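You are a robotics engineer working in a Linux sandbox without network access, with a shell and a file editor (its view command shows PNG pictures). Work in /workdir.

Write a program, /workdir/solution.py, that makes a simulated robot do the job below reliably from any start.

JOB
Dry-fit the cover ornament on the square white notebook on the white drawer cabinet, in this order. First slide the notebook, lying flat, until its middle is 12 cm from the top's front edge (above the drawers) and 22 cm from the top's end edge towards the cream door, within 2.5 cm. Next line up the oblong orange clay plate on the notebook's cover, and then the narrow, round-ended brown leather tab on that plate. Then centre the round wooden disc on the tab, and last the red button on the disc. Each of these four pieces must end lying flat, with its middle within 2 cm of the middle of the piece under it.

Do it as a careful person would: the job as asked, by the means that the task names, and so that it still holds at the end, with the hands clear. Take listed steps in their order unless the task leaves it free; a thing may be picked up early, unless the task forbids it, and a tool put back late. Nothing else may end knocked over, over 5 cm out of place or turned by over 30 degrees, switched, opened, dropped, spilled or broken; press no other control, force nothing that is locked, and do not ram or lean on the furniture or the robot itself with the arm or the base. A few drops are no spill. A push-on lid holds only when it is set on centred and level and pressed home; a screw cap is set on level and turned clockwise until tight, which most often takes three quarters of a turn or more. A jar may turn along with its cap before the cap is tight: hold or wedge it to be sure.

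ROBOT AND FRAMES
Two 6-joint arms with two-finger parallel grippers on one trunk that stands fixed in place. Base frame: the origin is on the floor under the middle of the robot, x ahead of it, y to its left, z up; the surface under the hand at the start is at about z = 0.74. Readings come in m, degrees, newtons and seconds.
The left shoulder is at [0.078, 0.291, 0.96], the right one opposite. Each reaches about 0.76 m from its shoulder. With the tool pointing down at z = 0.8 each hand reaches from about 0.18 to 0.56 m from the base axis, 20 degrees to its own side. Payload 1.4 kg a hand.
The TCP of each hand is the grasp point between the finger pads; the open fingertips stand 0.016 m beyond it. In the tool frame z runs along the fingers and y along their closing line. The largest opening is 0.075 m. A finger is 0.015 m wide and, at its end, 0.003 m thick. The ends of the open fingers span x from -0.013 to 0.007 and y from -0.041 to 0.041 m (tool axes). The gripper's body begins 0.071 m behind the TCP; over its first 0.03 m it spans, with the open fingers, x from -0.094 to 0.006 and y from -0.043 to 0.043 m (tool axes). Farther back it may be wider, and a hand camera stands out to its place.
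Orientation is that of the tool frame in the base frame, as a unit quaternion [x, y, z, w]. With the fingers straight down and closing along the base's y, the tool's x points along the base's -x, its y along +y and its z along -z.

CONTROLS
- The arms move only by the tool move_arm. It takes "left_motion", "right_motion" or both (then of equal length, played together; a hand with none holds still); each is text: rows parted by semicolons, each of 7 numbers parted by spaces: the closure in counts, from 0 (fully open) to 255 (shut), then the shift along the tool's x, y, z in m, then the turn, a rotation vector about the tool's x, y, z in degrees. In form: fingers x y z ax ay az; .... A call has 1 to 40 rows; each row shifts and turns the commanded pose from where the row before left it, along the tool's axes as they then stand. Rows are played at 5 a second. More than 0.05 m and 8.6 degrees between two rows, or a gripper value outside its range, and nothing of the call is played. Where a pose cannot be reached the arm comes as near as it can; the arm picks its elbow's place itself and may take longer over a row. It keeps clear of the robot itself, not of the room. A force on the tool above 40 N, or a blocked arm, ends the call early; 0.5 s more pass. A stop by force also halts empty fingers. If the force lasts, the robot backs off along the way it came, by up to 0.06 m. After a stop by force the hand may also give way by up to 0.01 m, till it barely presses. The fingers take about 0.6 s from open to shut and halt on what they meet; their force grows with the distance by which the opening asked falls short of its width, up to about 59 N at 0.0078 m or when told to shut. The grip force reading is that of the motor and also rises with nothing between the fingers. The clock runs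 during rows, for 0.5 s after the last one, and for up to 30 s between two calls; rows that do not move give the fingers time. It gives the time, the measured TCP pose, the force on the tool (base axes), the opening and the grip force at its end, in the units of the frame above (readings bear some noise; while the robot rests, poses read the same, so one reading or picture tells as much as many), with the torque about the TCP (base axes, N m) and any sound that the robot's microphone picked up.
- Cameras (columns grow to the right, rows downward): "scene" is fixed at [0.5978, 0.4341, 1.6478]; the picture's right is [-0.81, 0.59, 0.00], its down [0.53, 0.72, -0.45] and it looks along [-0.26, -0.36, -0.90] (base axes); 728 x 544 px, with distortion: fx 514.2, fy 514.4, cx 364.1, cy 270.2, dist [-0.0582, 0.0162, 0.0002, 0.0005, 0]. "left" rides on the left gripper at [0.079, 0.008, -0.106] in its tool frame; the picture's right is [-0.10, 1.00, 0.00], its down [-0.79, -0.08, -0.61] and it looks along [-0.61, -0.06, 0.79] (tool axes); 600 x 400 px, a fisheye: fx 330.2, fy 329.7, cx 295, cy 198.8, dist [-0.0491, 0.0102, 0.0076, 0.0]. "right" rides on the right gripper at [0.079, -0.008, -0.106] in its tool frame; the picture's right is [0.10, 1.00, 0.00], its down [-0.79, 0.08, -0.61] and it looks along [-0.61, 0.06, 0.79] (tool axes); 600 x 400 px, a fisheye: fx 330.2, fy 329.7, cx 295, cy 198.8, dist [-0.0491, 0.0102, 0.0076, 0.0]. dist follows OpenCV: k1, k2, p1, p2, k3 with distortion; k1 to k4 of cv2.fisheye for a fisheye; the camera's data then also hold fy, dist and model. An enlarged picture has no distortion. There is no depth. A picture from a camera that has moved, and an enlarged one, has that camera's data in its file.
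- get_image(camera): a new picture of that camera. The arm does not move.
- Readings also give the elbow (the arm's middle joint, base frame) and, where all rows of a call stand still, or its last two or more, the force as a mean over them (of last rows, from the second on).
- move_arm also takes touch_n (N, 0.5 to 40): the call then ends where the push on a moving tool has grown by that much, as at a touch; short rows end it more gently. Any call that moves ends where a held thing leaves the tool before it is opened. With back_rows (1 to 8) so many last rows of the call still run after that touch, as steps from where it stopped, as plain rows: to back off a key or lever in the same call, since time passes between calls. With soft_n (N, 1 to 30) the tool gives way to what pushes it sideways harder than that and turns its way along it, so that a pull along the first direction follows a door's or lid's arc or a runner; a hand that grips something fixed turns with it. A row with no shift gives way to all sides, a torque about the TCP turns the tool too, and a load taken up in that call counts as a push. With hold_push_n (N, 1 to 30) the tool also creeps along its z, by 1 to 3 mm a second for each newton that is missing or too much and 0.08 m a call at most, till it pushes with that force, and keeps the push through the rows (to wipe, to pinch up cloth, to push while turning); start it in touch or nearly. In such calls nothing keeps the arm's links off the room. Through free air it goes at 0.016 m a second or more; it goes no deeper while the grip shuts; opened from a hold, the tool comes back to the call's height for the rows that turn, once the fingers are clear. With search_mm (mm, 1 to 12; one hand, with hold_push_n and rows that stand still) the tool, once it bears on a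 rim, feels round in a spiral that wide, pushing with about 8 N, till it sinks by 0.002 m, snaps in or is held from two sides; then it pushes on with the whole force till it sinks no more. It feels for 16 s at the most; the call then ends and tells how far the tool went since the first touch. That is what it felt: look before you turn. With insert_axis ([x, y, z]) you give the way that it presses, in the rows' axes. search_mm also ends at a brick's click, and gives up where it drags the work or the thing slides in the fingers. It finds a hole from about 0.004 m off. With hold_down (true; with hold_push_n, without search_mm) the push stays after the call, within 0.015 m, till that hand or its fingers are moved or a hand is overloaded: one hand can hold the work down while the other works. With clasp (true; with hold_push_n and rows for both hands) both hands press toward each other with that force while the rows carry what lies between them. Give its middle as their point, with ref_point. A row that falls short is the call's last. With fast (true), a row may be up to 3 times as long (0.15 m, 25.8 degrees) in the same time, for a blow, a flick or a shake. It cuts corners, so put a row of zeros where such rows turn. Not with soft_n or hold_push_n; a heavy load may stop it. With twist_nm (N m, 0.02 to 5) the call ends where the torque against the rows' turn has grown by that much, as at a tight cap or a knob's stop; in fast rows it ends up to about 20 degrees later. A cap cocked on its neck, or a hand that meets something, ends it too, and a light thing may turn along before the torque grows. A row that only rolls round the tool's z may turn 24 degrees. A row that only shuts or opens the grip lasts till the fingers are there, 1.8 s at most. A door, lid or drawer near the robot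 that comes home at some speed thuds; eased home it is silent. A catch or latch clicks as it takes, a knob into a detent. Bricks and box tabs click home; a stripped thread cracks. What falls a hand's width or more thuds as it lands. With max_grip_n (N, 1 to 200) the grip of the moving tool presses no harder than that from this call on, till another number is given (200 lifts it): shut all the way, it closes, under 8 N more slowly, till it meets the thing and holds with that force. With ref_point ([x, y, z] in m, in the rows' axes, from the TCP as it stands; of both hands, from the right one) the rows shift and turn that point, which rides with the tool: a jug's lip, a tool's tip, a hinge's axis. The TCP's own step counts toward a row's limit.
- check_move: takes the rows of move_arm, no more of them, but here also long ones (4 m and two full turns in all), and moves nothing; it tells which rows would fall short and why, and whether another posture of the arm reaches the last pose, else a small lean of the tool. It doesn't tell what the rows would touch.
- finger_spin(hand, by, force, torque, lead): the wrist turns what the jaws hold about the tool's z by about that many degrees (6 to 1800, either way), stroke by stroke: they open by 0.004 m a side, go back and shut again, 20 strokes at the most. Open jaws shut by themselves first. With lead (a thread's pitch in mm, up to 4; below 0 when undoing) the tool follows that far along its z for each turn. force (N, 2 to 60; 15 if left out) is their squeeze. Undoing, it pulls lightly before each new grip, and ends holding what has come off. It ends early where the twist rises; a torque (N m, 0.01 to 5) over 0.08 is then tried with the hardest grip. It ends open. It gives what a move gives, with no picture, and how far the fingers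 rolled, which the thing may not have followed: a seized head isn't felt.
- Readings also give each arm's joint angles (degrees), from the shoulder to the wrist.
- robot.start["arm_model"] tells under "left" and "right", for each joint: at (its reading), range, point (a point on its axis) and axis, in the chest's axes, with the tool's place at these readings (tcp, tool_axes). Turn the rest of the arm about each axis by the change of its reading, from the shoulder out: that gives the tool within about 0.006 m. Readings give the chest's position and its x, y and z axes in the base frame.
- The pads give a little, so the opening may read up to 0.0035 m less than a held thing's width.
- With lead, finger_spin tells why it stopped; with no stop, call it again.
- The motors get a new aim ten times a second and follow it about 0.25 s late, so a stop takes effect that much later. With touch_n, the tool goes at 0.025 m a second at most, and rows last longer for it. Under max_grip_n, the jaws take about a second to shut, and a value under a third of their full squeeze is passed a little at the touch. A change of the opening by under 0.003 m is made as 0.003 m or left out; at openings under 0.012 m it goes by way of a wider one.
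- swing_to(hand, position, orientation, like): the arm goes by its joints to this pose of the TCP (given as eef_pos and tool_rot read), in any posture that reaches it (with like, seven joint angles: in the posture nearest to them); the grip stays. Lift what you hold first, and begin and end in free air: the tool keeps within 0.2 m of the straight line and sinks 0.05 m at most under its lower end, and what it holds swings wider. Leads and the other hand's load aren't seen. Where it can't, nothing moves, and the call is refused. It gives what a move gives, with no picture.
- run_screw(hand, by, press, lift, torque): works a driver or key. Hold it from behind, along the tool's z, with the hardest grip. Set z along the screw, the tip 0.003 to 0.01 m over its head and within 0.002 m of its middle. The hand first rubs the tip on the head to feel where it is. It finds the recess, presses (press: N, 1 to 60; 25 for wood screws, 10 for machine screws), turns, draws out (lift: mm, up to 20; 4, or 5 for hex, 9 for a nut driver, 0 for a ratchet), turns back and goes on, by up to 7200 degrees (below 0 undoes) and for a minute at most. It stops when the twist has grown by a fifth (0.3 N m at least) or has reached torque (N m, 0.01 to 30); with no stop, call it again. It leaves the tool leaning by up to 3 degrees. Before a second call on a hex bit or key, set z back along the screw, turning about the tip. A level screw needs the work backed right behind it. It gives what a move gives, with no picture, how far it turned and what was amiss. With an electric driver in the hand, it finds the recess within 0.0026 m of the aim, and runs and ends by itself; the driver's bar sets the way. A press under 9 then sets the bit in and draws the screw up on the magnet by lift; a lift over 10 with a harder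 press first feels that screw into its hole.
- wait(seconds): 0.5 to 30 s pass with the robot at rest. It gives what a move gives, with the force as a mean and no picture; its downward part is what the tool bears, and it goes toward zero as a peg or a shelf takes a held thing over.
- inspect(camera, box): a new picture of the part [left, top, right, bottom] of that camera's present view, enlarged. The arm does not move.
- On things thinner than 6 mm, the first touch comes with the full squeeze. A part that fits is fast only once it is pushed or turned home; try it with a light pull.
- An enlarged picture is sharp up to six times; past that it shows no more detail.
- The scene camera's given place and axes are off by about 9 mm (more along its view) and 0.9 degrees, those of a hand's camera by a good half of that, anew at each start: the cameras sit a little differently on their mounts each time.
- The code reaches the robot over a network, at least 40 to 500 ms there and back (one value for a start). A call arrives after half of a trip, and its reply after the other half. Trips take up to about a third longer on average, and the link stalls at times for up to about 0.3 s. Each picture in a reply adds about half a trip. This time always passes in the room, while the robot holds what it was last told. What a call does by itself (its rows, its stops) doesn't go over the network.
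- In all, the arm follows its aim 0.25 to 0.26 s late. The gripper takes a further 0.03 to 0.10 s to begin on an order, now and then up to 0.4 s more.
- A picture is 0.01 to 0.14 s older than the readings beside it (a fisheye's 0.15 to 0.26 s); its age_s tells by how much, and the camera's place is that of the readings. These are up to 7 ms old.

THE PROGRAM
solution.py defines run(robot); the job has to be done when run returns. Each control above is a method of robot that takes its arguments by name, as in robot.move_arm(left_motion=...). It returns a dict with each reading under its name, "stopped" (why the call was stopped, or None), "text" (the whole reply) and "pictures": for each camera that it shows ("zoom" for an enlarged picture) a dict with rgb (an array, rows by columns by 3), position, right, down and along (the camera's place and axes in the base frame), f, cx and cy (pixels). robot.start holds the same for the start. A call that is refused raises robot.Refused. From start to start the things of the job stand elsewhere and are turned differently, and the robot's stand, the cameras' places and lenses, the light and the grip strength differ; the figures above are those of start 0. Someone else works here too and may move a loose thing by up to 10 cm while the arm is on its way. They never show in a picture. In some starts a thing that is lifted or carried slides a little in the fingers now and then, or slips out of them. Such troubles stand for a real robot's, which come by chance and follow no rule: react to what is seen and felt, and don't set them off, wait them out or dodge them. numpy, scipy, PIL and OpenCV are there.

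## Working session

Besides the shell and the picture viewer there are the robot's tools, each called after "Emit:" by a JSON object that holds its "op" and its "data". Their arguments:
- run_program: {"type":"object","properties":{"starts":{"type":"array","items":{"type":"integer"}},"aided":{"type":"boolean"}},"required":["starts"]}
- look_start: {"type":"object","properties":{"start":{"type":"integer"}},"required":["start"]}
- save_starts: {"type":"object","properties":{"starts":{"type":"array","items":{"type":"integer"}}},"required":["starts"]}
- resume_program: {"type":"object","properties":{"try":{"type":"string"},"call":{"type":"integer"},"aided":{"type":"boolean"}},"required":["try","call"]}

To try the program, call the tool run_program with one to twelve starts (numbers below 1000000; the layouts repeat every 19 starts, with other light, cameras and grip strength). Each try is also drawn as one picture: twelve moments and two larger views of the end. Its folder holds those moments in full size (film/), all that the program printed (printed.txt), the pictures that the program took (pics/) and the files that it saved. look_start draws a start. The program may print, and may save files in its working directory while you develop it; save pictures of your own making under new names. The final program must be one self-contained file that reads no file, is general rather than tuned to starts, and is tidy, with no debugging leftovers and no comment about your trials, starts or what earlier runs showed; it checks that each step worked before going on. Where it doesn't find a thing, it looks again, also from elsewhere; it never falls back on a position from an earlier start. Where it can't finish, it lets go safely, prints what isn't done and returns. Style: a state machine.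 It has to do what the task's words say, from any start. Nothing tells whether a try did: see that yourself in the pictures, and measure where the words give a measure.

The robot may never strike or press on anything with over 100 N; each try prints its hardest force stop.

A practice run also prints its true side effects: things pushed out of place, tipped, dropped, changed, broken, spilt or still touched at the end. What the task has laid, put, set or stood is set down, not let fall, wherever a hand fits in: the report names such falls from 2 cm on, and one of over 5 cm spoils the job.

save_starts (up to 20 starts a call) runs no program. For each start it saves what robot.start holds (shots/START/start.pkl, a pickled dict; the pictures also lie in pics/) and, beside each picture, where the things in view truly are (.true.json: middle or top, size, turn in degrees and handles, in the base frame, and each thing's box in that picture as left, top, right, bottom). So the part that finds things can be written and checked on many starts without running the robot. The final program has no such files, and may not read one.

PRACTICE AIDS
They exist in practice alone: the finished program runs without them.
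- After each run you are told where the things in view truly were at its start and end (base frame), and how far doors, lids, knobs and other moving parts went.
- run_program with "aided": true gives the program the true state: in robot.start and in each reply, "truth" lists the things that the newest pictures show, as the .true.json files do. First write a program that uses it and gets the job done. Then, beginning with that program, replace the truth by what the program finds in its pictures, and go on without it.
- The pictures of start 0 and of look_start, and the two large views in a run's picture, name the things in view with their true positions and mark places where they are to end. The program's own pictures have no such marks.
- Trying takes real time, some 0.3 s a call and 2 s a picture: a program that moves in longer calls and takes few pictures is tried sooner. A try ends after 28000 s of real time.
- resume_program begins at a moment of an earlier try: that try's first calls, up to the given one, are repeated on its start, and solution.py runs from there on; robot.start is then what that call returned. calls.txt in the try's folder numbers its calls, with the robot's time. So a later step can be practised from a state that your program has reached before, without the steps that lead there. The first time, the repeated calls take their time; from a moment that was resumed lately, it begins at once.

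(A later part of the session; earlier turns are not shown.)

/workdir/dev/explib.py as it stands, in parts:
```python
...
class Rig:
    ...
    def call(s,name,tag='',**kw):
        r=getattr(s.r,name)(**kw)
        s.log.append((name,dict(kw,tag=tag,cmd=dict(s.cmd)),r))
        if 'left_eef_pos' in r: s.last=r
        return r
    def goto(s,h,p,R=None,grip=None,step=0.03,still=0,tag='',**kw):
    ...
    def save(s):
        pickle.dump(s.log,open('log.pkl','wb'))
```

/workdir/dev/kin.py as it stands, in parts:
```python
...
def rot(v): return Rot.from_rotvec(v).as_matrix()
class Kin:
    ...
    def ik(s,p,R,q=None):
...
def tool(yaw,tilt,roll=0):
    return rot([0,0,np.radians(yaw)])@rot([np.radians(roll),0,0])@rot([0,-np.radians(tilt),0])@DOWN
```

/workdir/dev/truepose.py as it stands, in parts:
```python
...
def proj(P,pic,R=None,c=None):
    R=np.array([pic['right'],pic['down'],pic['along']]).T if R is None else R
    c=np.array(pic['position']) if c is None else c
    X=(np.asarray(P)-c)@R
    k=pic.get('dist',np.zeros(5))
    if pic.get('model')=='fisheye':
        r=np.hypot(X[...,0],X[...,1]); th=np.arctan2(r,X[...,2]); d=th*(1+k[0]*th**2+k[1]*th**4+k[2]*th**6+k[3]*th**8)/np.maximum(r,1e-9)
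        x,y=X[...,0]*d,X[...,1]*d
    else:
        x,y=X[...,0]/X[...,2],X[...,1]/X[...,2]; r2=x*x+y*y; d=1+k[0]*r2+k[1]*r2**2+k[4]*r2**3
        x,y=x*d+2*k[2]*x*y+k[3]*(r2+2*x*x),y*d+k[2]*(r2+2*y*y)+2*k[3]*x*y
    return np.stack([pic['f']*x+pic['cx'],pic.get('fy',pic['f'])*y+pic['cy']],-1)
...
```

```bash
cd /workdir/runs/004_start1; grep -v "^  touch " printed.txt | sed -e 's/None \[\]//; s/np.float64//g; s/  */ /g' -e "s/, ('easel.*//" | cut -c1-230 | head -75
```

```text
park right t 1.2 cmd [ 0.3 -0.25 0.936] err mm [ 1.3 0.5 -0.1] deg [ 0.2 0.2 -0.1] F [3.2, 2.2, 0.7] gap 0.0749 0.0 
look left t 5.1 cmd [0.36 0.09 0.936] err mm [-1.1 1.4 2.7] deg [-0.5 -0.1 -0.2] F [-3.9, 3.7, -2.2] gap 0.0749 0.0 
 truth look [('notebook', [0.53, 0.09, 0.75], 180.0, 0), ('slab', [0.511, -0.189, 0.744], 180.0, 0), ('tab', [0.398, -0.239, 0.741], 180.0, 0), ('blank', [0.545, -0.063, 0.744], -95.0, 0), ('button', [0.319, 0.154, 0.742], -37.0, 
tilt 10
over left t 7.7 cmd [0.5272 0.09 0.8358] err mm [ 2.4 -2.8 3.7] deg [-0.6 -0.3 -0. ] F [5.1, -3.3, 1.7] gap 0.0749 0.0 
over left t 9.3 cmd [0.5272 0.09 0.7878] err mm [ 3.1 -3.3 9.9] deg [-0.8 -0.7 -0.1] F [5.2, -1.2, 0.6] gap 0.0749 0.0 
 fine left t 10.3 cmd [0.5241 0.0933 0.7778] err mm [ 2.8 -3.9 9.3] deg [-0.8 -0.7 0. ] F [-1.7, -0.3, 0.9] gap 0.0749 0.0 
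 touched at [0.5291 0.0899 0.7604]
press left t 15.5 cmd [0.5258 0.0943 0.7498] err mm [ 0.8 -4.4 25.7] deg [-0.8 -0.5 0. ] F [-1.8, 0.3, 7.9] gap 0.0749 0.0 
drag left t 19.4 cmd [0.4088 0.0143 0.7498] err mm [37.9 4.9 25.5] deg [ 0.1 -7.9 0.5] F [4.5, 3.1, 7.5] gap 0.0749 0.2 
 truth dragged [('notebook', [0.465, 0.033, 0.75], 178.0, 0), ('slab', [0.511, -0.189, 0.744], 180.0, 0), ('tab', [0.398, -0.239, 0.741], 180.0, 0), ('blank', [0.54, -0.075, 0.744], -81.0, 0), ('button', [0.319, 0.154, 0.742], -37
drag left t 21.6 cmd [0.3697 0.0047 0.7498] err mm [42.9 -0.3 25.9] deg [-0.4 -8.7 0.1] F [7.7, 0.0, 6.5] gap 0.0749 0.1 
drag left t 22.7 cmd [0.3645 0.0101 0.7498] err mm [47.5 -4.8 26.2] deg [-1.4 -9.9 0.2] F [7.8, -1.7, 7.0] gap 0.0749 0.0 
lift left t 24.3 cmd [0.3645 0.0101 0.796 ] err mm [-0.3 4.7 -7.4] deg [ 0.9 0.3 -0. ] F [0.3, 0.6, -2.1] gap 0.0749 0.1 
look left t 26.2 cmd [0.36 0.06 0.916] err mm [-1.2 1.6 -8.3] deg [0.7 0.5 0. ] F [-3.7, 2.0, -3.7] gap 0.0749 0.0 
 truth look [('notebook', [0.414, 0.025, 0.75], -179.0, 0), ('slab', [0.511, -0.189, 0.744], 180.0, 0), ('tab', [0.398, -0.239, 0.741], 180.0, 0), ('blank', [0.539, -0.078, 0.744], -75.0, 0), ('button', [0.319, 0.154, 0.742], -37.
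park left t 29.9 cmd [0.28 0.4 0.936] err mm [-1.7 1.1 -1.1] deg [0.5 0.2 0.1] F [-1.9, -1.1, -1.9] gap 0.0749 0.0 
===== slab tilt 0 [0, 0]
over right t 32.3 cmd [ 0.511 -0.189 0.846] err mm [2.8 0.4 6.4] deg [ 0.2 -0.5 0.2] F [-1.5, -0.4, -0.2] gap 0.0749 0.0 
over right t 34.0 cmd [ 0.511 -0.189 0.781] err mm [3.4 1.3 8.8] deg [ 0.3 -0.9 0.2] F [2.9, 0.9, 1.7] gap 0.0749 0.0 
 fine right t 35.0 cmd [ 0.5076 -0.1903 0.7722] err mm [2.6 1.2 6.6] deg [ 0.5 -0.8 0.1] F [0.6, 0.5, 0.9] gap 0.0749 0.0 
 fine right t 36.0 cmd [ 0.5084 -0.1902 0.7744] err mm [0.9 0.8 3.9] deg [ 0.3 -0.5 0. ] F [-6.7, -1.9, 0.0] gap 0.0749 0.1 
 fine right t 37.1 cmd [ 0.5101 -0.1898 0.7771] err mm [1.6 1. 5. ] deg [ 0.2 -0.2 -0.1] F [-7.3, -2.2, 0.5] gap 0.0749 0.0 
over right t 38.3 cmd [ 0.5111 -0.1889 0.766 ] err mm [2.6 0.9 5. ] deg [ 0.3 -0.6 -0.1] F [0.3, 0.2, 1.0] gap 0.0749 0.0 
 touched at [ 0.511 -0.1892 0.7484]
grip right t 47.1 cmd [ 0.5094 -0.1898 0.754 ] err mm [2.2 0.1 9.7] deg [-0.1 -0.6 -0.1] F [-2.8, -0.7, 2.2] gap 0.0 2.6 
lift right t 49.0 cmd [ 0.5094 -0.1898 0.819 ] err mm [-2.5 -2. -7.5] deg [-0.5 0.9 -0.1] F [-9.1, -2.7, -1.9] gap 0.0 2.2 
 truth lift slab [('notebook', [0.414, 0.025, 0.75], -179.0, 0), ('slab', [0.505, -0.208, 0.744], -178.0, 0), ('tab', [0.398, -0.239, 0.741], 180.0, 0), ('blank', [0.539, -0.078, 0.744], -75.0, 0), ('button', [0.319, 0.154, 0.742]
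carry right t 51.9 cmd [0.414 0.025 0.801] err mm [ 1.6 -0.9 3.3] deg [ 0.2 -0.3 0.5] F [0.7, 1.4, 0.1] gap 0.0 2.3 
 fine right t 53.0 cmd [0.4124 0.0259 0.7977] err mm [ 2.8 -0.5 5.5] deg [ 0.5 -0.6 0.3] F [-0.8, -0.9, 0.9] gap 0.0 2.4 
 fine right t 54.0 cmd [0.4112 0.0255 0.7955] err mm [ 2.5 -0.9 4.3] deg [ 0.5 -0.6 0.2] F [-0.1, 0.2, 1.0] gap 0.0 3.4 
lower right t 55.2 cmd [0.4142 0.0251 0.786 ] err mm [ 0.8 -0.6 3.9] deg [ 0.1 -0.2 0.1] F [-5.6, -4.1, 1.1] gap 0.0 2.3 
 touched at [0.4146 0.0255 0.7614]
ease right t 61.8 cmd [0.4112 0.0235 0.771 ] err mm [3.1 2. 6.7] deg [ 0.6 -0.8 0.2] F [5.2, 3.9, 1.1] gap 0.0 2.6 
open right t 64.2 cmd [0.4112 0.0235 0.771 ] err mm [5.6 6.5 8.1] deg [ 1.6 -1.3 -0. ] F [3.2, 1.7, 0.6] gap 0.0624 0.1 
lift right t 66.3 cmd [0.4112 0.0235 0.831 ] err mm [-1.9 0.2 -4.8] deg [-0.1 0.6 0.1] F [2.0, 0.5, -0.9] gap 0.0624 0.0 
 truth left slab [('notebook', [0.414, 0.022, 0.75], -179.0, 0), ('slab', [0.505, -0.208, 0.744], -178.0, 0), ('tab', [0.398, -0.239, 0.741], 180.0, 0), ('blank', [0.539, -0.078, 0.744], -75.0, 0), ('button', [0.319, 0.154, 0.742]
===== tab tilt 0 [0, 0]
over right t 69.4 cmd [ 0.398 -0.239 0.846] err mm [-1.4 0.5 -1.3] deg [-0.2 0.7 -0.3] F [6.1, 0.9, -0.9] gap 0.0554 0.1 
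over right t 71.0 cmd [ 0.398 -0.239 0.781] err mm [3. 0.8 4.5] deg [ 0. -0.6 -0.3] F [0.4, 1.1, 0.2] gap 0.0554 0.1 
 fine right t 72.1 cmd [ 0.395 -0.2398 0.7765] err mm [3.6 0.8 4.5] deg [-0.1 -0.7 -0.1] F [-1.0, -0.2, 1.9] gap 0.0554 0.0 
over right t 73.3 cmd [ 0.3982 -0.239 0.766 ] err mm [-0.9 0.5 3.4] deg [-0.2 -0.1 0. ] F [-2.4, -0.3, 0.4] gap 0.0554 0.2 
 touched at [ 0.4007 -0.2388 0.7398]
grip right t 82.0 cmd [ 0.3929 -0.2404 0.746 ] err mm [ 7.4 -2.7 9.2] deg [-1.1 -0.9 0.1] F [2.1, 0.3, 5.8] gap 0.0312 19.3 
lift right t 83.9 cmd [ 0.3929 -0.2404 0.811 ] err mm [-3.2 -2.2 -4.4] deg [-0.6 0.7 0.1] F [-0.4, 0.0, -1.8] gap 0.0312 19.0 
 truth lift tab [('notebook', [0.414, 0.022, 0.75], -179.0, 0), ('slab', [0.505, -0.208, 0.744], -178.0, 0), ('tab', [0.386, -0.242, 0.792], -179.0, 2), ('blank', [0.539, -0.078, 0.744], -75.0, 0), ('button', [0.319, 0.154, 0.742]
carry right t 86.0 cmd [ 0.505 -0.208 0.809] err mm [ 1.2 -2.3 4.8] deg [-0.1 -0.5 0.1] F [-7.4, -2.4, -0.6] gap 0.0312 19.1 
 fine right t 87.0 cmd [ 0.5038 -0.2057 0.8042] err mm [ 1.8 -2.8 5. ] deg [-0.3 -0.5 0.3] F [-6.2, -0.7, -0.1] gap 0.0312 19.2 
lower right t 88.3 cmd [ 0.5051 -0.208 0.794 ] err mm [ 3.2 -0.9 7.4] deg [-0.2 -0.8 0.2] F [0.3, 0.1, 1.5] gap 0.0312 19.7 
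 touched at [ 0.504 -0.208 0.7478]
ease right t 99.9 cmd [ 0.5021 -0.2071 0.759 ] err mm [ 1.7 -0.9 5.2] deg [-0.3 -0.3 0.3] F [-5.5, -1.7, 1.0] gap 0.0312 19.0 
open right t 102.8 cmd [ 0.5021 -0.2071 0.759 ] err mm [ 2. -1.4 5.5] deg [-0.3 -0.5 0.2] F [0.6, -0.3, 0.1] gap 0.0442 0.1 
lift right t 104.7 cmd [ 0.5021 -0.2071 0.819 ] err mm [-2.2 -1.5 -8.6] deg [-0.2 1. 0.2] F [5.9, 1.9, -2.2] gap 0.0442 0.0 
 truth left tab [('notebook', [0.414, 0.022, 0.75], -179.0, 0), ('slab', [0.505, -0.214, 0.744], -177.0, 0), ('tab', [0.5, -0.214, 0.749], 179.0, 0), ('blank', [0.539, -0.078, 0.744], -75.0, 0), ('button', [0.319, 0.154, 0.742], -
===== blank tilt 15 [(24.891804142554463), (11.089355400372323)]
over right t 107.0 cmd [ 0.5352 -0.0797 0.8455] err mm [0.6 0.6 6. ] deg [ 0.2 -0.4 -0.3] F [-11.8, -6.4, -0.8] gap 0.0742 0.1 
over right t 108.7 cmd [ 0.5352 -0.0797 0.7805] err mm [3.4 1.3 8.1] deg [ 0.3 -0.3 -0.3] F [-0.6, -1.1, 1.0] gap 0.0742 0.0 
 fine right t 109.7 cmd [ 0.5319 -0.0811 0.7723] err mm [0. 0.1 2.5] deg [ 0.2 0.2 -0.4] F [-6.6, -3.6, -0.4] gap 0.0742 0.1 
 fine right t 110.8 cmd [ 0.5352 -0.0798 0.778 ] err mm [-0.4 -0.3 2. ] deg [ 0.3 0.3 -0.3] F [-3.6, -2.2, 0.0] gap 0.0742 0.1 
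over right t 112.0 cmd [ 0.5352 -0.0797 0.7655] err mm [3.1 1. 8.4] deg [ 0.5 -0.3 -0.3] F [-4.6, -1.8, 1.2] gap 0.0742 0.1 
 touched at [ 0.5377 -0.0784 0.7427]
grip right t 120.7 cmd [ 0.5331 -0.0801 0.7455] err mm [ 5.1 0.3 12. ] deg [ 0.1 -1.2 -0.1] F [-1.8, -1.4, 3.8] gap 0.0499 15.7 
lift right t 122.5 cmd [ 0.5331 -0.0801 0.8105] err mm [-2.3 -4.1 -9.1] deg [-0.7 0.7 -0.2] F [8.5, 4.4, -2.1] gap 0.0499 16.4 
 truth lift blank [('notebook', [0.414, 0.022, 0.75], -179.0, 0), ('slab', [0.505, -0.214, 0.744], -177.0, 0), ('tab', [0.5, -0.214, 0.749], 179.0, 0), ('blank', [0.531, -0.085, 0.786], -77.0, 1), ('button', [0.319, 0.154, 0.742],
carry right t 124.8 cmd [ 0.4959 -0.2148 0.8105] err mm [-0.3 -1.6 -4.3] deg [-0.5 0.9 -0. ] F [4.7, 2.1, -0.2] gap 0.0499 16.0 
 fine right t 125.8 cmd [ 0.4963 -0.2132 0.8147] err mm [-1.5 -1.9 -5.6] deg [-0.6 1. -0. ] F [3.3, 0.8, -1.7] gap 0.0499 16.5 
lower right t 127.1 cmd [ 0.4957 -0.2149 0.7954] err mm [3.5 0.2 7.4] deg [-0.2 -0.6 0. ] F [-0.8, 0.3, 1.0] gap 0.0499 16.3 
 touched at [ 0.5009 -0.2142 0.7517]
ease right t 138.8 cmd [ 0.4924 -0.2148 0.7604] err mm [ 4. -0. 6.8] deg [-0.2 -0.7 0. ] F [0.6, -0.5, 1.7] gap 0.0499 16.6 
open right t 140.7 cmd [ 0.4924 -0.2148 0.7604] err mm [2.6 0.2 4.8] deg [-0.2 -0.7 0.1] F [0.8, -0.2, 1.4] gap 0.0619 0.0 
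lift right t 142.7 cmd [ 0.4924 -0.2148 0.8204] err mm [-2.9 -1. -6.7] deg [-0.4 1.1 0. ] F [-0.6, -0.2, -2.7] gap 0.0619 0.0 
 truth left blank [('notebook', [0.414, 0.022, 0.75], -179.0, 0), ('slab', [0.505, -0.214, 0.744], -177.0, 0), ('tab', [0.501, -0.214, 0.749], 179.0, 0), ('blank', [0.498, -0.215, 0.754], -91.0, 0), ('button', [0.319, 0.154, 0.742
park right t 145.5 cmd [ 0.3 -0.25 0.936] err mm [ 2.7 -1.2 0. ] deg [ 0.1 -0.1 0.5] F [0.1, 0.6, 0.1] gap 0.0749 0.0 
===== button tilt None [(-29.40291016710335), (-49.627684468067336)]
AttributeError: 'NoneType' object has no attribute 'radians'
```

```bash
cd /workdir/dev; cat > sheet.py <<'E'
import cv2,numpy as np
def sheet(ims,labels,cols=3,path='/tmp/m0.png',scale=1):
    o=[]
    for i,l in zip(ims,labels):
        i=np.ascontiguousarray(i[...,::-1]).copy()
        if scale!=1: i=cv2.resize(i,None,fx=scale,fy=scale,interpolation=cv2.INTER_AREA if scale<1 else cv2.INTER_CUBIC)
        cv2.putText(i,str(l),(5,20),0,.6,(0,160,0),2); o.append(i)
    H=max(i.shape[0] for i in o);W=max(i.shape[1] for i in o)
    o=[np.pad(i,((0,H-i.shape[0]),(0,W-i.shape[1]),(0,0))) for i in o]
    while len(o)%cols: o.append(o[0]*0)
    cv2.imwrite(path,np.vstack([np.hstack(o[i:i+cols]) for i in range(0,len(o),cols)]))
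E
python3 - <<'E'
import pickle
from sheet import *
L=pickle.load(open('/workdir/runs/004_start1/log.pkl','rb'))
P=[(kw['tag'],r['pictures'][kw['camera']]['rgb']) for n,kw,r in L if n=='get_image' and kw['camera']!='scene']
want=['look','touch','low slab','down slab','low tab','grip tab','carried tab','low blank','lift blank','carried blank','left blank']
S=[p for p in P if p[0] in want]
sheet([s[1] for s in S],[s[0] for s in S],4,scale=.8)
E
```

```text
(no output)
```

View /tmp/m0.png

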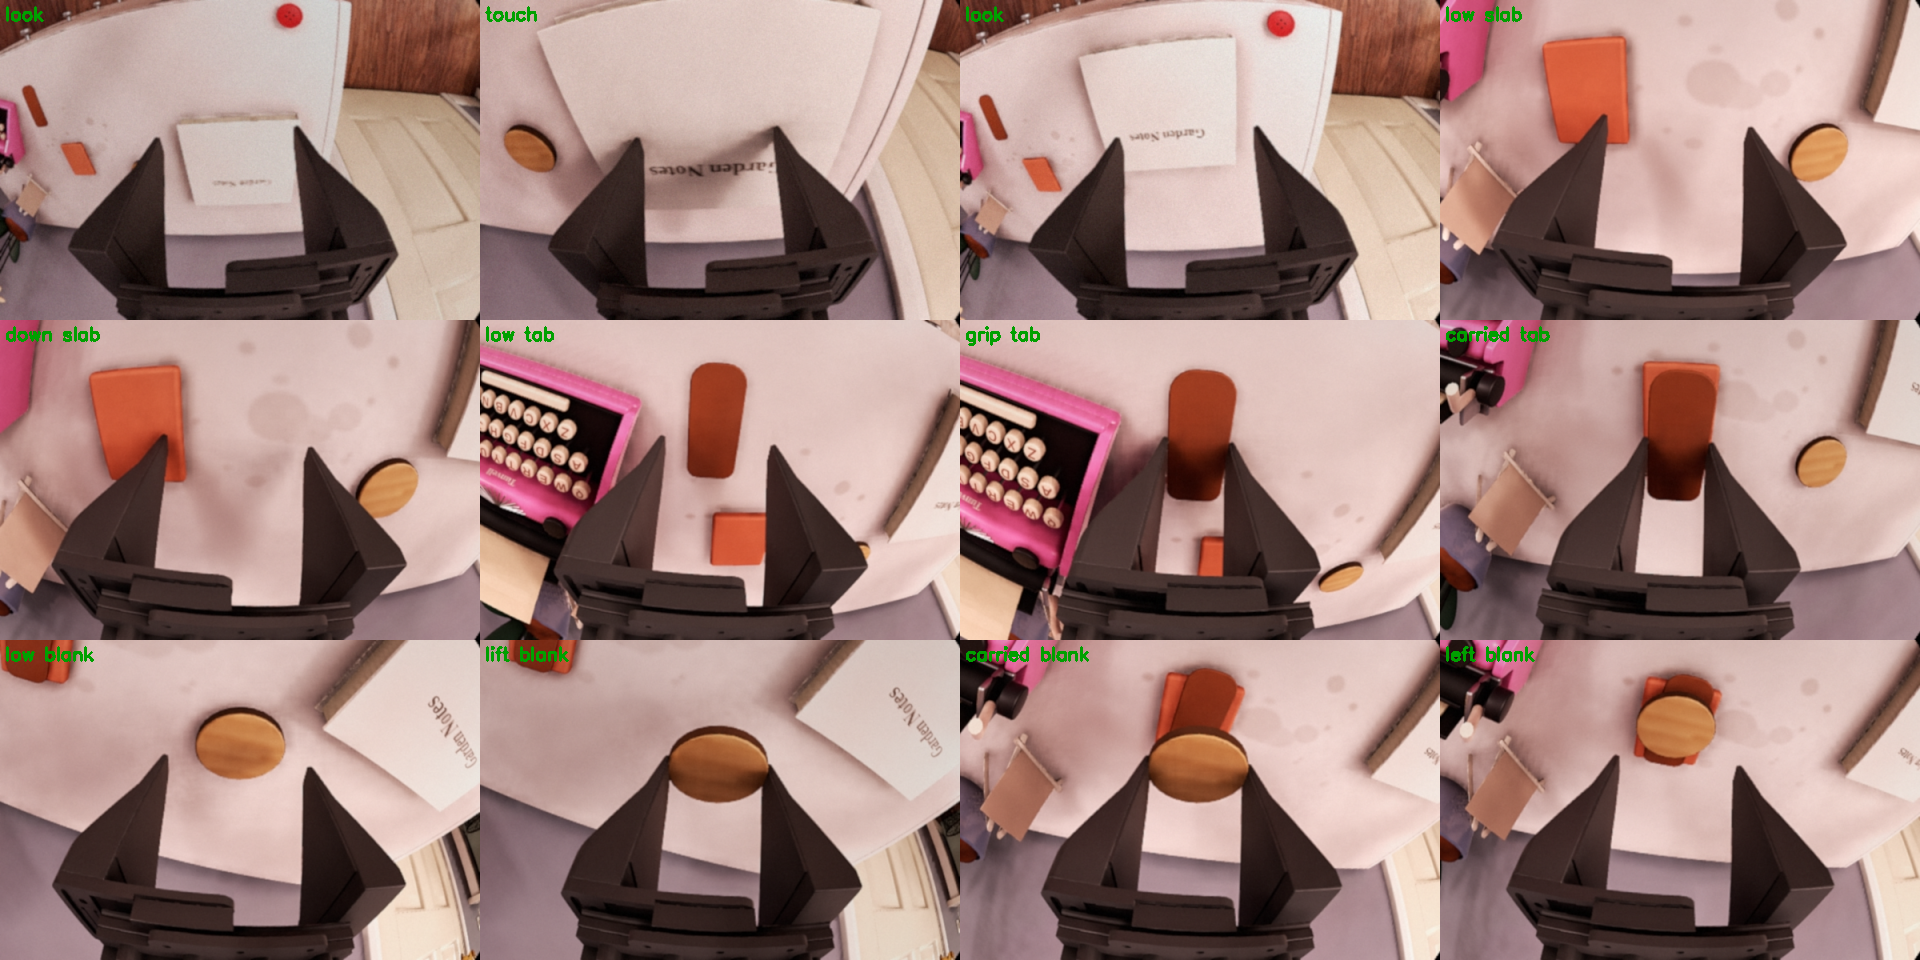

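```bash
cd /workdir/dev; python3 - <<'E'
import pickle,json,cv2
from truepose import *
np.set_printoptions(precision=2,suppress=True,linewidth=200)
L=pickle.load(open('/workdir/runs/004_start1/log.pkl','rb'))
for n,kw,r in L:
    if n=='get_image' and ('slab' in kw['tag'] or kw['tag']=='look'): print(kw['tag'],kw['camera'],[t['centre'] for t in r['truth'] if 'slab' in t['name']])
import matplotlib
E
python3 - <<'E'
import pickle,json,cv2,numpy as np
from sheet import sheet
np.set_printoptions(precision=2,suppress=True,linewidth=200)
names=['slab','tab','blank','button']
rows=[]
for cam in ['scene','right']:
  for n in names+['notebook']:
    row=[]
    for s in range(19):
        d=pickle.load(open(f'/workdir/shots/{s}/start.pkl','rb')); im=d['pictures'][cam]['rgb']
        tr=[t for t in json.load(open(f'/workdir/shots/{s}/pics/000_{cam}.true.json'))['things'] if t['name'].endswith(n) and 'box' in t]
        if not tr: row.append(np.zeros((100,100,3),np.uint8)); continue
        b=tr[0]['box']; c=((b[0]+b[2])/2,(b[1]+b[3])/2); w=int(max(b[2]-b[0],b[3]-b[1])*1.4)
        row.append(cv2.resize(cv2.getRectSubPix(im,(w,w),c),(100,100),interpolation=cv2.INTER_CUBIC))
    rows.append(np.hstack(row))
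cv2.imwrite('/tmp/m0.png',np.vstack(rows)[...,::-1])
E
```

```text
look left [[0.511, -0.189, 0.744]]
look scene [[0.511, -0.189, 0.744]]
look left [[0.511, -0.189, 0.744]]
look scene [[0.511, -0.189, 0.744]]
over slab right [[0.511, -0.189, 0.744]]
low slab right [[0.504, -0.245, 0.744]]
down slab right [[0.504, -0.245, 0.744]]
grip slab right [[0.506, -0.208, 0.744]]
lift slab right [[0.505, -0.208, 0.744]]
lift slab scene [[0.505, -0.208, 0.744]]
carried slab right [[0.505, -0.208, 0.744]]
set slab right [[0.505, -0.208, 0.744]]
left slab right [[0.505, -0.208, 0.744]]
left slab scene [[0.505, -0.208, 0.744]]Traceback (most recent call last):
  File "<stdin>", line 7, in <module>
ModuleNotFoundError: No module named 'matplotlib'
```

View /tmp/m0.png

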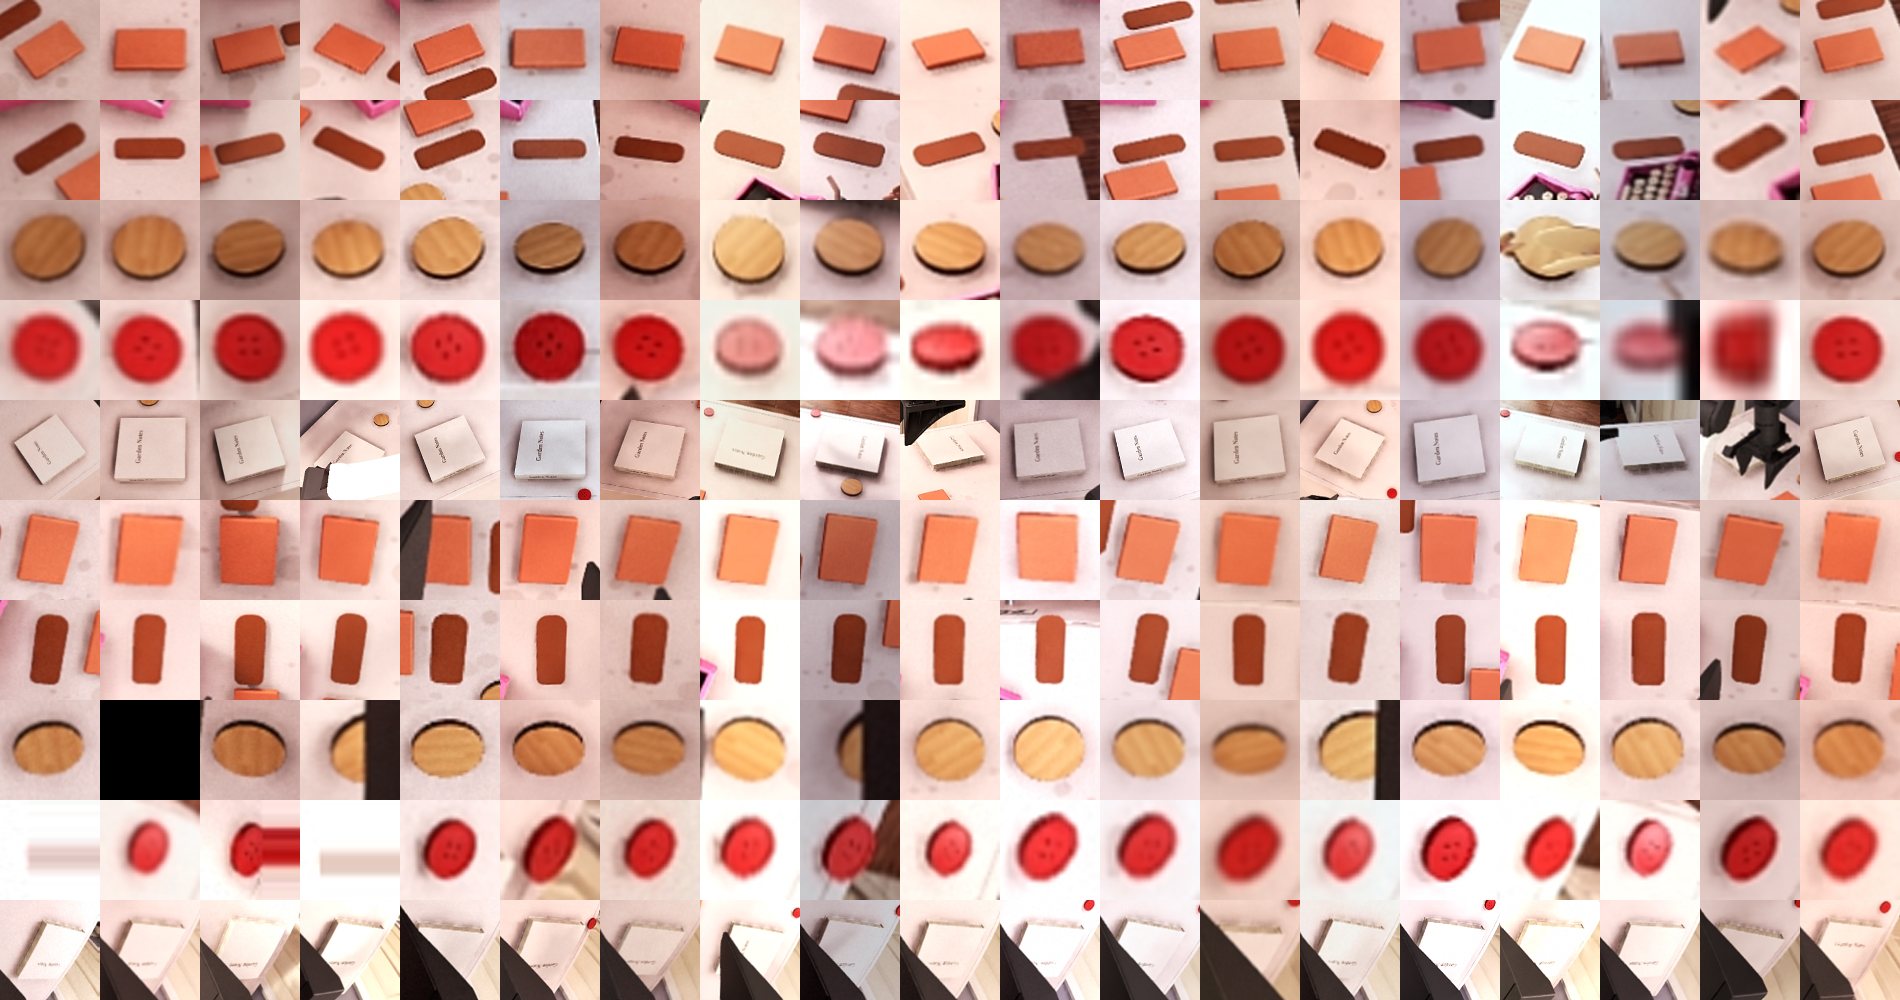

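```bash
cd /workdir/dev; cat > fit0.py <<'E'
from truepose import *
import cv2
from scipy.ndimage import map_coordinates
def rrect(a,b,r,step=.004):
    P=[];N=[]
    for k,(sx,sy) in enumerate([(1,1),(-1,1),(-1,-1),(1,-1)]):
        c=np.array([sx*(a/2-r),sy*(b/2-r)])
        m=int(round(r*np.pi/2/step))
        for t in (np.arange(m)+.5)/max(m,1):
            an=(k+t)*np.pi/2; n=np.array([np.cos(an),np.sin(an)]); P.append(c+r*n); N.append(n)
        an=(k+1)*np.pi/2; n=np.array([np.cos(an),np.sin(an)]); ln=(a if k%2==0 else b)-2*r; m=int(round(ln/step))
        for t in (np.arange(m)+.5)/max(m,1): P.append(c+r*n+t*ln*np.array([-n[1],n[0]])); N.append(n)
    return np.array(P),np.array(N)
SH={'slab':(rrect(.07,.05,.003),.008,True),'tab':(rrect(.08,.032,.012),.002,True),'blank':(rrect(.0505,.0505,.02525),.008,False),'button':(rrect(.03,.03,.015,.003),.004,True),'notebook':(rrect(.16,.16,.002,.01),.02,False)}
def outline(name,t,c):
    (P,N),h,sil=SH[name]; r=rot([0,0,np.radians(t['yaw'])])[:2,:2]; P=P@r.T+t['centre'][:2]; N=N@r.T
    z0=t['foot_top_z'][0]; z=np.where(sil&(np.sum((c[:2]-P)*N,1)>0),z0,z0+h)
    return np.c_[P,z],np.c_[N,0*z]
def edges(lab,dark,pic,R,c,P,N,rng):
    u=proj(P,pic,R,c); T=np.cross([0,0,1],N); t=proj(P+1e-4*T,pic,R,c)-u; n=np.c_[t[:,1],-t[:,0]]; n/=np.linalg.norm(n,axis=1)[:,None]
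    n*=np.sign(np.sum(n*(proj(P+1e-4*N,pic,R,c)-u),1))[:,None]
    s=np.arange(-rng-1,rng+1.01,.5); q=(u[:,None]+s[None,:,None]*n[:,None]).astype(np.float32)
    pr=cv2.remap(lab,q[...,0],q[...,1],cv2.INTER_LINEAR,borderMode=cv2.BORDER_REPLICATE); dk=cv2.remap(dark,q[...,0],q[...,1],cv2.INTER_NEAREST,borderValue=1)
    g=np.linalg.norm(pr[:,2:]-pr[:,:-2],axis=2); s=s[1:-1]; k=np.clip(np.argmax(g*np.exp(-.5*(s/rng)**2),1),1,len(s)-2); i=np.arange(len(k))
    a,b,d=g[i,k-1],g[i,k],g[i,k+1]; off=s[k]+.25*np.clip((a-d)/np.minimum(a-2*b+d,-1e-6),-2,2)
    ok=(dk.max(1)==0)&(b>1.5)
    return u+off[:,None]*n,n,ok
def fitpose(pic,truth,skip=(),draw=False):
    im=pic['rgb']; lab=cv2.GaussianBlur(cv2.cvtColor(im.astype(np.float32)/255,cv2.COLOR_RGB2Lab),(0,0),.8)
    dark=cv2.dilate(cv2.morphologyEx(((lab[...,0]<35)&(np.hypot(lab[...,1],lab[...,2])<12)).astype(np.uint8),cv2.MORPH_OPEN,np.ones((3,3))),np.ones((5,5)))
    R0=Rot.from_matrix(np.array([pic['right'],pic['down'],pic['along']]).T).as_matrix(); c0=np.array(pic['position']); x=np.zeros(6)
    Ps=[];Ns=[];ids=[]
    for t in truth:
        n=t['name'].split()[-1]
        if n in SH and n not in skip and t['tilt']==0:
            P,N=outline(n,t,c0); Ps.append(P);Ns.append(N);ids+=[n]*len(P)
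    P=np.vstack(Ps);N=np.vstack(Ns);ids=np.array(ids)
    for rng in [22,18,14,10,7,5,3,3]:
        e,n,ok=edges(lab,dark,pic,rot(x[3:])@R0,c0+x[:3],P,N,rng)
        if rng>8: ok&=ids!='notebook'
        f=lambda x: np.r_[np.sum((proj(P[ok],pic,rot(x[3:])@R0,c0+x[:3])-e[ok])*n[ok],1),x[:3]/.01*rng/6,x[3:]/.04*rng/6]
        r=least_squares(f,x,loss='cauchy',f_scale=rng/5,x_scale=[.01]*3+[.04]*3); x=r.x
    sd=np.sqrt(np.diag(np.linalg.inv(r.jac.T@r.jac)))
    res=r.fun[:-6]
    info={k:(int((ids[ok]==k).sum()),round(float(np.median(res[ids[ok]==k])),2),round(float(np.median(abs(res[ids[ok]==k]))),2)) for k in set(ids[ok])}
    out=None
    if draw:
        out=im.copy()
        for u in proj(P[ok],pic,rot(x[3:])@R0,c0+x[:3]): cv2.circle(out,(int(u[0]*16),int(u[1]*16)),12,(0,255,0),-1,cv2.LINE_AA,4)
    return x,sd,info,out
E
python3 - <<'E'
from fit0 import *
from sheet import sheet
import json
np.set_printoptions(precision=1,suppress=True,linewidth=220)
outs=[]
for run in ['003_start0','004_start1']:
  L=pickle.load(open(f'/workdir/runs/{run}/log.pkl','rb'))
  for n,kw,r in L:
    if 'right_eef_pos' in r: last=r
    if n=='get_image' and kw['camera']!='scene':
        if any(w in kw['tag'] for w in ['carried','set','left','lift','grip']): continue
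        h=kw['camera']; pic=r['pictures'][h]
        x,sd,info,out=fitpose(pic,r['truth'],draw=True)
        p=np.array(last[h+'_eef_pos']); dt=x[:3]+(rot(x[3:])-np.eye(3))@(p-pic['position'])
        print(kw['tag'][:9].ljust(9),h[0],np.delete(last[h+'_joint angles'],2).round(0),'dtcp',dt*1000,'drot',np.degrees(x[3:]),'sd',np.degrees(sd[3:]),' '.join(f'{k[:2]}{v[1]}/{v[2]}' for k,v in info.items()))
        outs.append(out)
sheet(outs[:24:2],range(12),4,scale=.8)
E
```

```text
img       r [21. 23. 91. 66. 90. 20.] dtcp [-8.2  3.8 10.2] drot [ 1.4 -0.9  1.4] sd [0.2 0.2 0.1] no-0.06/0.2 sl0.48/0.48 bu0.07/0.17 ta0.17/0.31 bl-0.36/0.36
img       r [28. 29. 94. 56. 90. 28.] dtcp [-8.   2.1  8.3] drot [ 1.4 -0.9  1.4] sd [0.2 0.2 0.1] no-0.9/0.9 sl0.45/0.45 bu0.01/0.14 ta-0.16/0.26 bl-0.52/0.52
img       r [22. 37. 92. 51. 90. 22.] dtcp [-8.2  4.2 10.5] drot [ 0.7 -0.9  0.8] sd [0.1 0.3 0.1] no-0.41/0.41 sl0.8/0.91 bl-0.2/0.52 ta-0.01/0.33
img       r [ 24.  27. 109.  26.  98.  22.] dtcp [-10.5  -0.    8.8] drot [0.9 0.  1.8] sd [0.1 0.2 0.1] no-0.04/0.28 sl1.0/1.0 bl-0.62/0.62 ta-0.01/0.15
img       r [21. 23. 92. 66. 90. 21.] dtcp [-8.  5.  9.] drot [ 1.4 -1.2  1.5] sd [0.2 0.2 0.1] no-0.19/0.41 sl0.55/0.55 bu0.1/0.25 ta0.11/0.29 bl-0.37/0.37
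img       r [23. 23. 91. 67. 90. -1.] dtcp [-10.5   9.4   9.7] drot [-0.6 -1.6  0.1] sd [0.3 0.3 0.2] no-0.37/0.37 sl0.73/0.75 bu-2.35/2.42 ta0.07/0.33 bl-0.66/1.34
img       r [18. 20. 94. 66. 90. 43.] dtcp [-8.   6.8 10. ] drot [ 1.6 -1.1  1.9] sd [0.2 0.3 0.1] no-0.03/0.15 sl0.36/0.38 bl-0.9/0.9 ta0.33/0.37
img       r [16. 20. 97. 61. 79. 16.] dtcp [-8.3  3.1 12.1] drot [ 0.9 -1.3  1.2] sd [0.2 0.2 0.1] no-0.32/0.45 sl0.77/0.77 bu0.08/0.16 ta0.11/0.17 bl-0.34/0.34
img       r [36. 33. 88. 47. 99. 35.] dtcp [-10.6   0.9   5.7] drot [ 1.2 -0.4  2. ] sd [0.1 0.2 0.1] no-0.23/0.32 sl0.86/0.86 bu-0.18/0.56 ta0.23/0.37 bl-0.2/0.36
img       r [23. 47. 56. 87. 86. 23.] dtcp [-3.2 15.6  6.1] drot [-1.5 -1.2  0.1] sd [0.2 0.3 0.1] no-0.36/0.38 sl0.61/0.88 bu1.21/1.76 ta0.03/0.43 bl-0.54/1.01
park      r [ 10.   5. 110.  66.  90.  10.] dtcp [-2.1 13.8 -2.1] drot [-2.1 -3.1 -0.8] sd [0.3 0.3 0.2] no0.02/0.64 sl0.38/0.5 bu-0.22/0.73 ta0.14/0.37
look      l [31. 29. 77. 73. 90. 31.] dtcp [-1.2  3.4  0.2] drot [-0.3 -2.6  2.7] sd [0.2 0.3 0.1] no-0.31/0.36 sl1.03/1.03 bu0.48/0.48 ta0.58/0.65
over      l [24. 67. 32. 72. 94. 23.] dtcp [-0.5  0.8  2.8] drot [-0.1 -2.2  2.8] sd [0.2 0.5 0.2] no-0.09/0.25 sl0.5/0.5 bl-0.53/0.59
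touch     l [24. 68. 45. 58. 94. 23.] dtcp [-1.3  1.5  2.6] drot [-0.3 -2.   2.6] sd [0.1 0.2 0.1] no-0.02/0.2 bl-0.42/0.42
dragged   l [ 37.  52.  77.  38. 101.  36.] dtcp [-2.4  7.6  1.8] drot [-1.1 -4.7  2.9] sd [0.2 0.5 0.4] no0.02/0.32 sl0.31/0.39 bl0.34/0.41
look      l [35. 35. 76. 70. 90. 35.] dtcp [-2.9  1.7 -1.5] drot [-0.1 -3.   2.3] sd [0.1 0.3 0.1] no-0.05/0.29 sl0.99/0.99 bu0.51/0.51 ta0.6/0.6
over slab r [13. 64. 37. 79. 90. 12.] dtcp [6.3 1.7 1.7] drot [-0.5 -1.4 -1.7] sd [0.4 0.4 0.2] no-0.01/0.23 sl0.06/0.22 bl-0.5/0.5
low slab  r [13. 66. 48. 66. 90. 13.] dtcp [ 7.5 -0.   0.1] drot [ 0.  -1.2 -1.7] sd [0.2 0.2 0.1] no-0.0/0.33 sl0.05/0.33 bl-0.45/0.47
down slab r [13. 67. 50. 63. 90. 13.] dtcp [7.4 0.1 0.4] drot [-0.  -0.5 -2. ] sd [0.2 0.5 0.2] no0.36/1.7 sl0.11/0.46 bl-0.35/0.38
over tab  r [ 9. 31. 96. 53. 90. 10.] dtcp [ 7.   1.5 -0.4] drot [ 1.  -1.3 -1.2] sd [0.1 0.2 0.1] no-0.0/0.18 sl0.59/0.59 bl-0.62/0.62 ta0.09/0.28
low tab   r [  9.  38. 102.  40.  90.   9.] dtcp [ 7.3  1.1 -0.8] drot [ 1.2 -1.1 -1.1] sd [0.1 0.2 0.1] no0.01/0.17 sl0.04/0.33 bl-0.41/0.41 ta0.09/0.26
down tab  r [  9.  42. 102.  36.  90.   9.] dtcp [ 8.  1. -1.] drot [ 1.4 -0.9 -1.3] sd [0.2 0.3 0.1] no0.06/0.34 sl0.86/1.0 bl-0.15/0.16 ta0.0/0.36
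over blan r [25. 61. 41. 62. 90.  0.] dtcp [11.2  1.8 -1.1] drot [ 1.6  1.  -0.3] sd [0.7 0.9 0.3] no-0.18/0.47 bl-0.19/0.34
low blank r [25. 64. 52. 49. 90. -0.] dtcp [ 7.5  2.  -1.4] drot [ 1.3 -0.1 -0.9] sd [0.1 0.3 0.1] no-0.12/0.24 sl0.21/1.72 bl-0.94/0.98 ta-0.59/2.38
down blan r [25. 65. 55. 45. 90. -0.] dtcp [ 9.   1.6 -1.2] drot [ 1.4  0.1 -0.4] sd [0.1 0.2 0.2] no-0.12/0.46 sl0.16/0.34 bl-0.28/0.31 ta-0.63/0.63
```

View /tmp/m0.png

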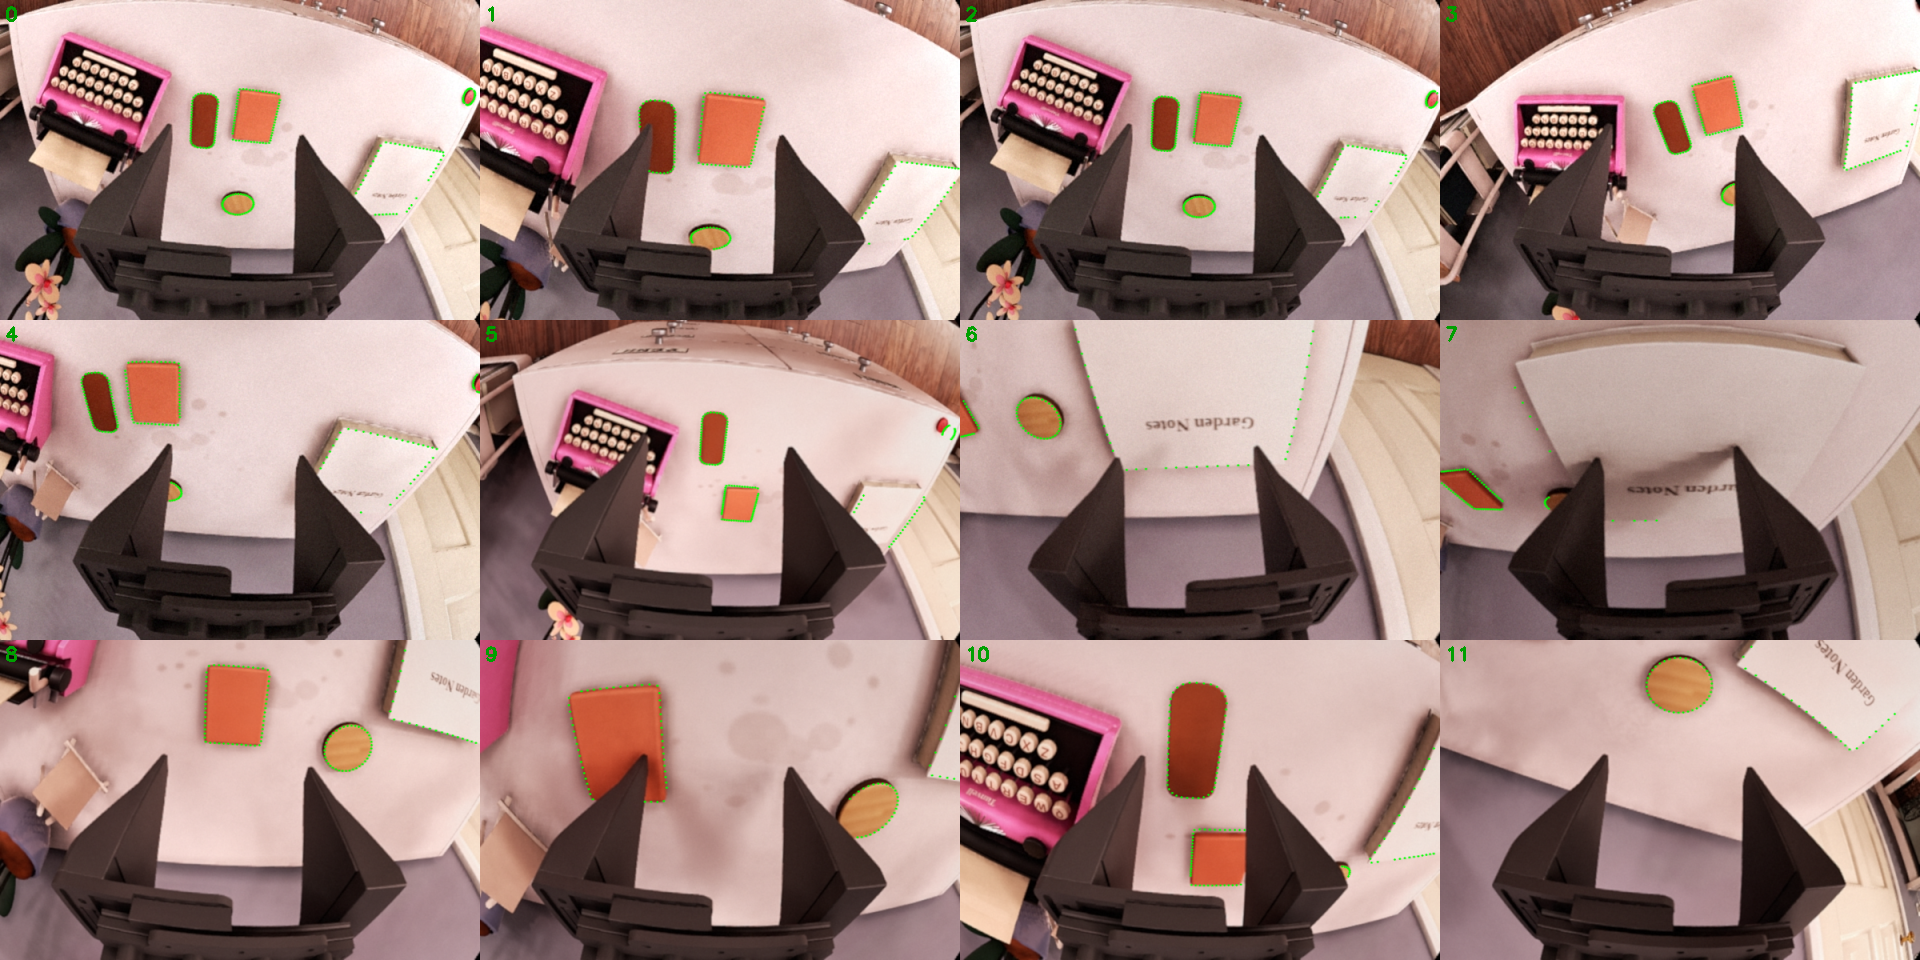

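```bash
cd /workdir/dev && cat > exp3.py <<'E'
TIP=np.array([0,0,.016])
def run(robot):
    g=Rig(robot); K={h:Kin(robot.start,h) for h in ('left','right')}
    def snap(h,tag): return g.call('get_image',tag,camera=h)
    def go(h,p,R,**kw):
        p=np.array(p)-R@TIP
        if K[h].ik(p,R)[1]>1e-3: print('unreachable',p); return
        g.goto(h,p,R,still=1,**kw)
    def zoom(P,w,tag):
        pic=robot.start['pictures']['scene']; X=(np.array(P)-pic['position']); D=X@pic['along']; u=pic['f']*X@pic['right']/D+pic['cx']; v=pic['f']*X@pic['down']/D+pic['cy']; r=w*pic['f']/D
        g.call('inspect',tag,camera='scene',box=[int(max(0,u-r)),int(max(0,v-r*.75)),int(min(727,u+r)),int(min(543,v+r*.75))])
    try:
        go('right',[.36,-.19,.92],tool(0,0),tag='s1'); snap('right','s1')
        go('left',[.36,.14,.92],tool(0,0),tag='s2'); snap('left','s2')
        go('right',[.28,-.32,.93],tool(0,0),tag='park'); snap('right','rpark')
        go('left',[.45,.04,.91],tool(50,5),tag='s3'); snap('left','s3')
        go('left',[.42,.14,.91],tool(-50,0),tag='s4'); snap('left','s4')
        go('left',[.26,.44,.93],tool(0,0),tag='park')
        snap('scene','scene'); zoom([.48,.08,.75],.27,'zoom')
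        go('right',[.42,-.06,.88],tool(65,10),tag='s5'); snap('right','s5')
    finally:
        g.save()
E
cat kin.py explib.py exp3.py > ../solution.py
```

```text
(no output)
```

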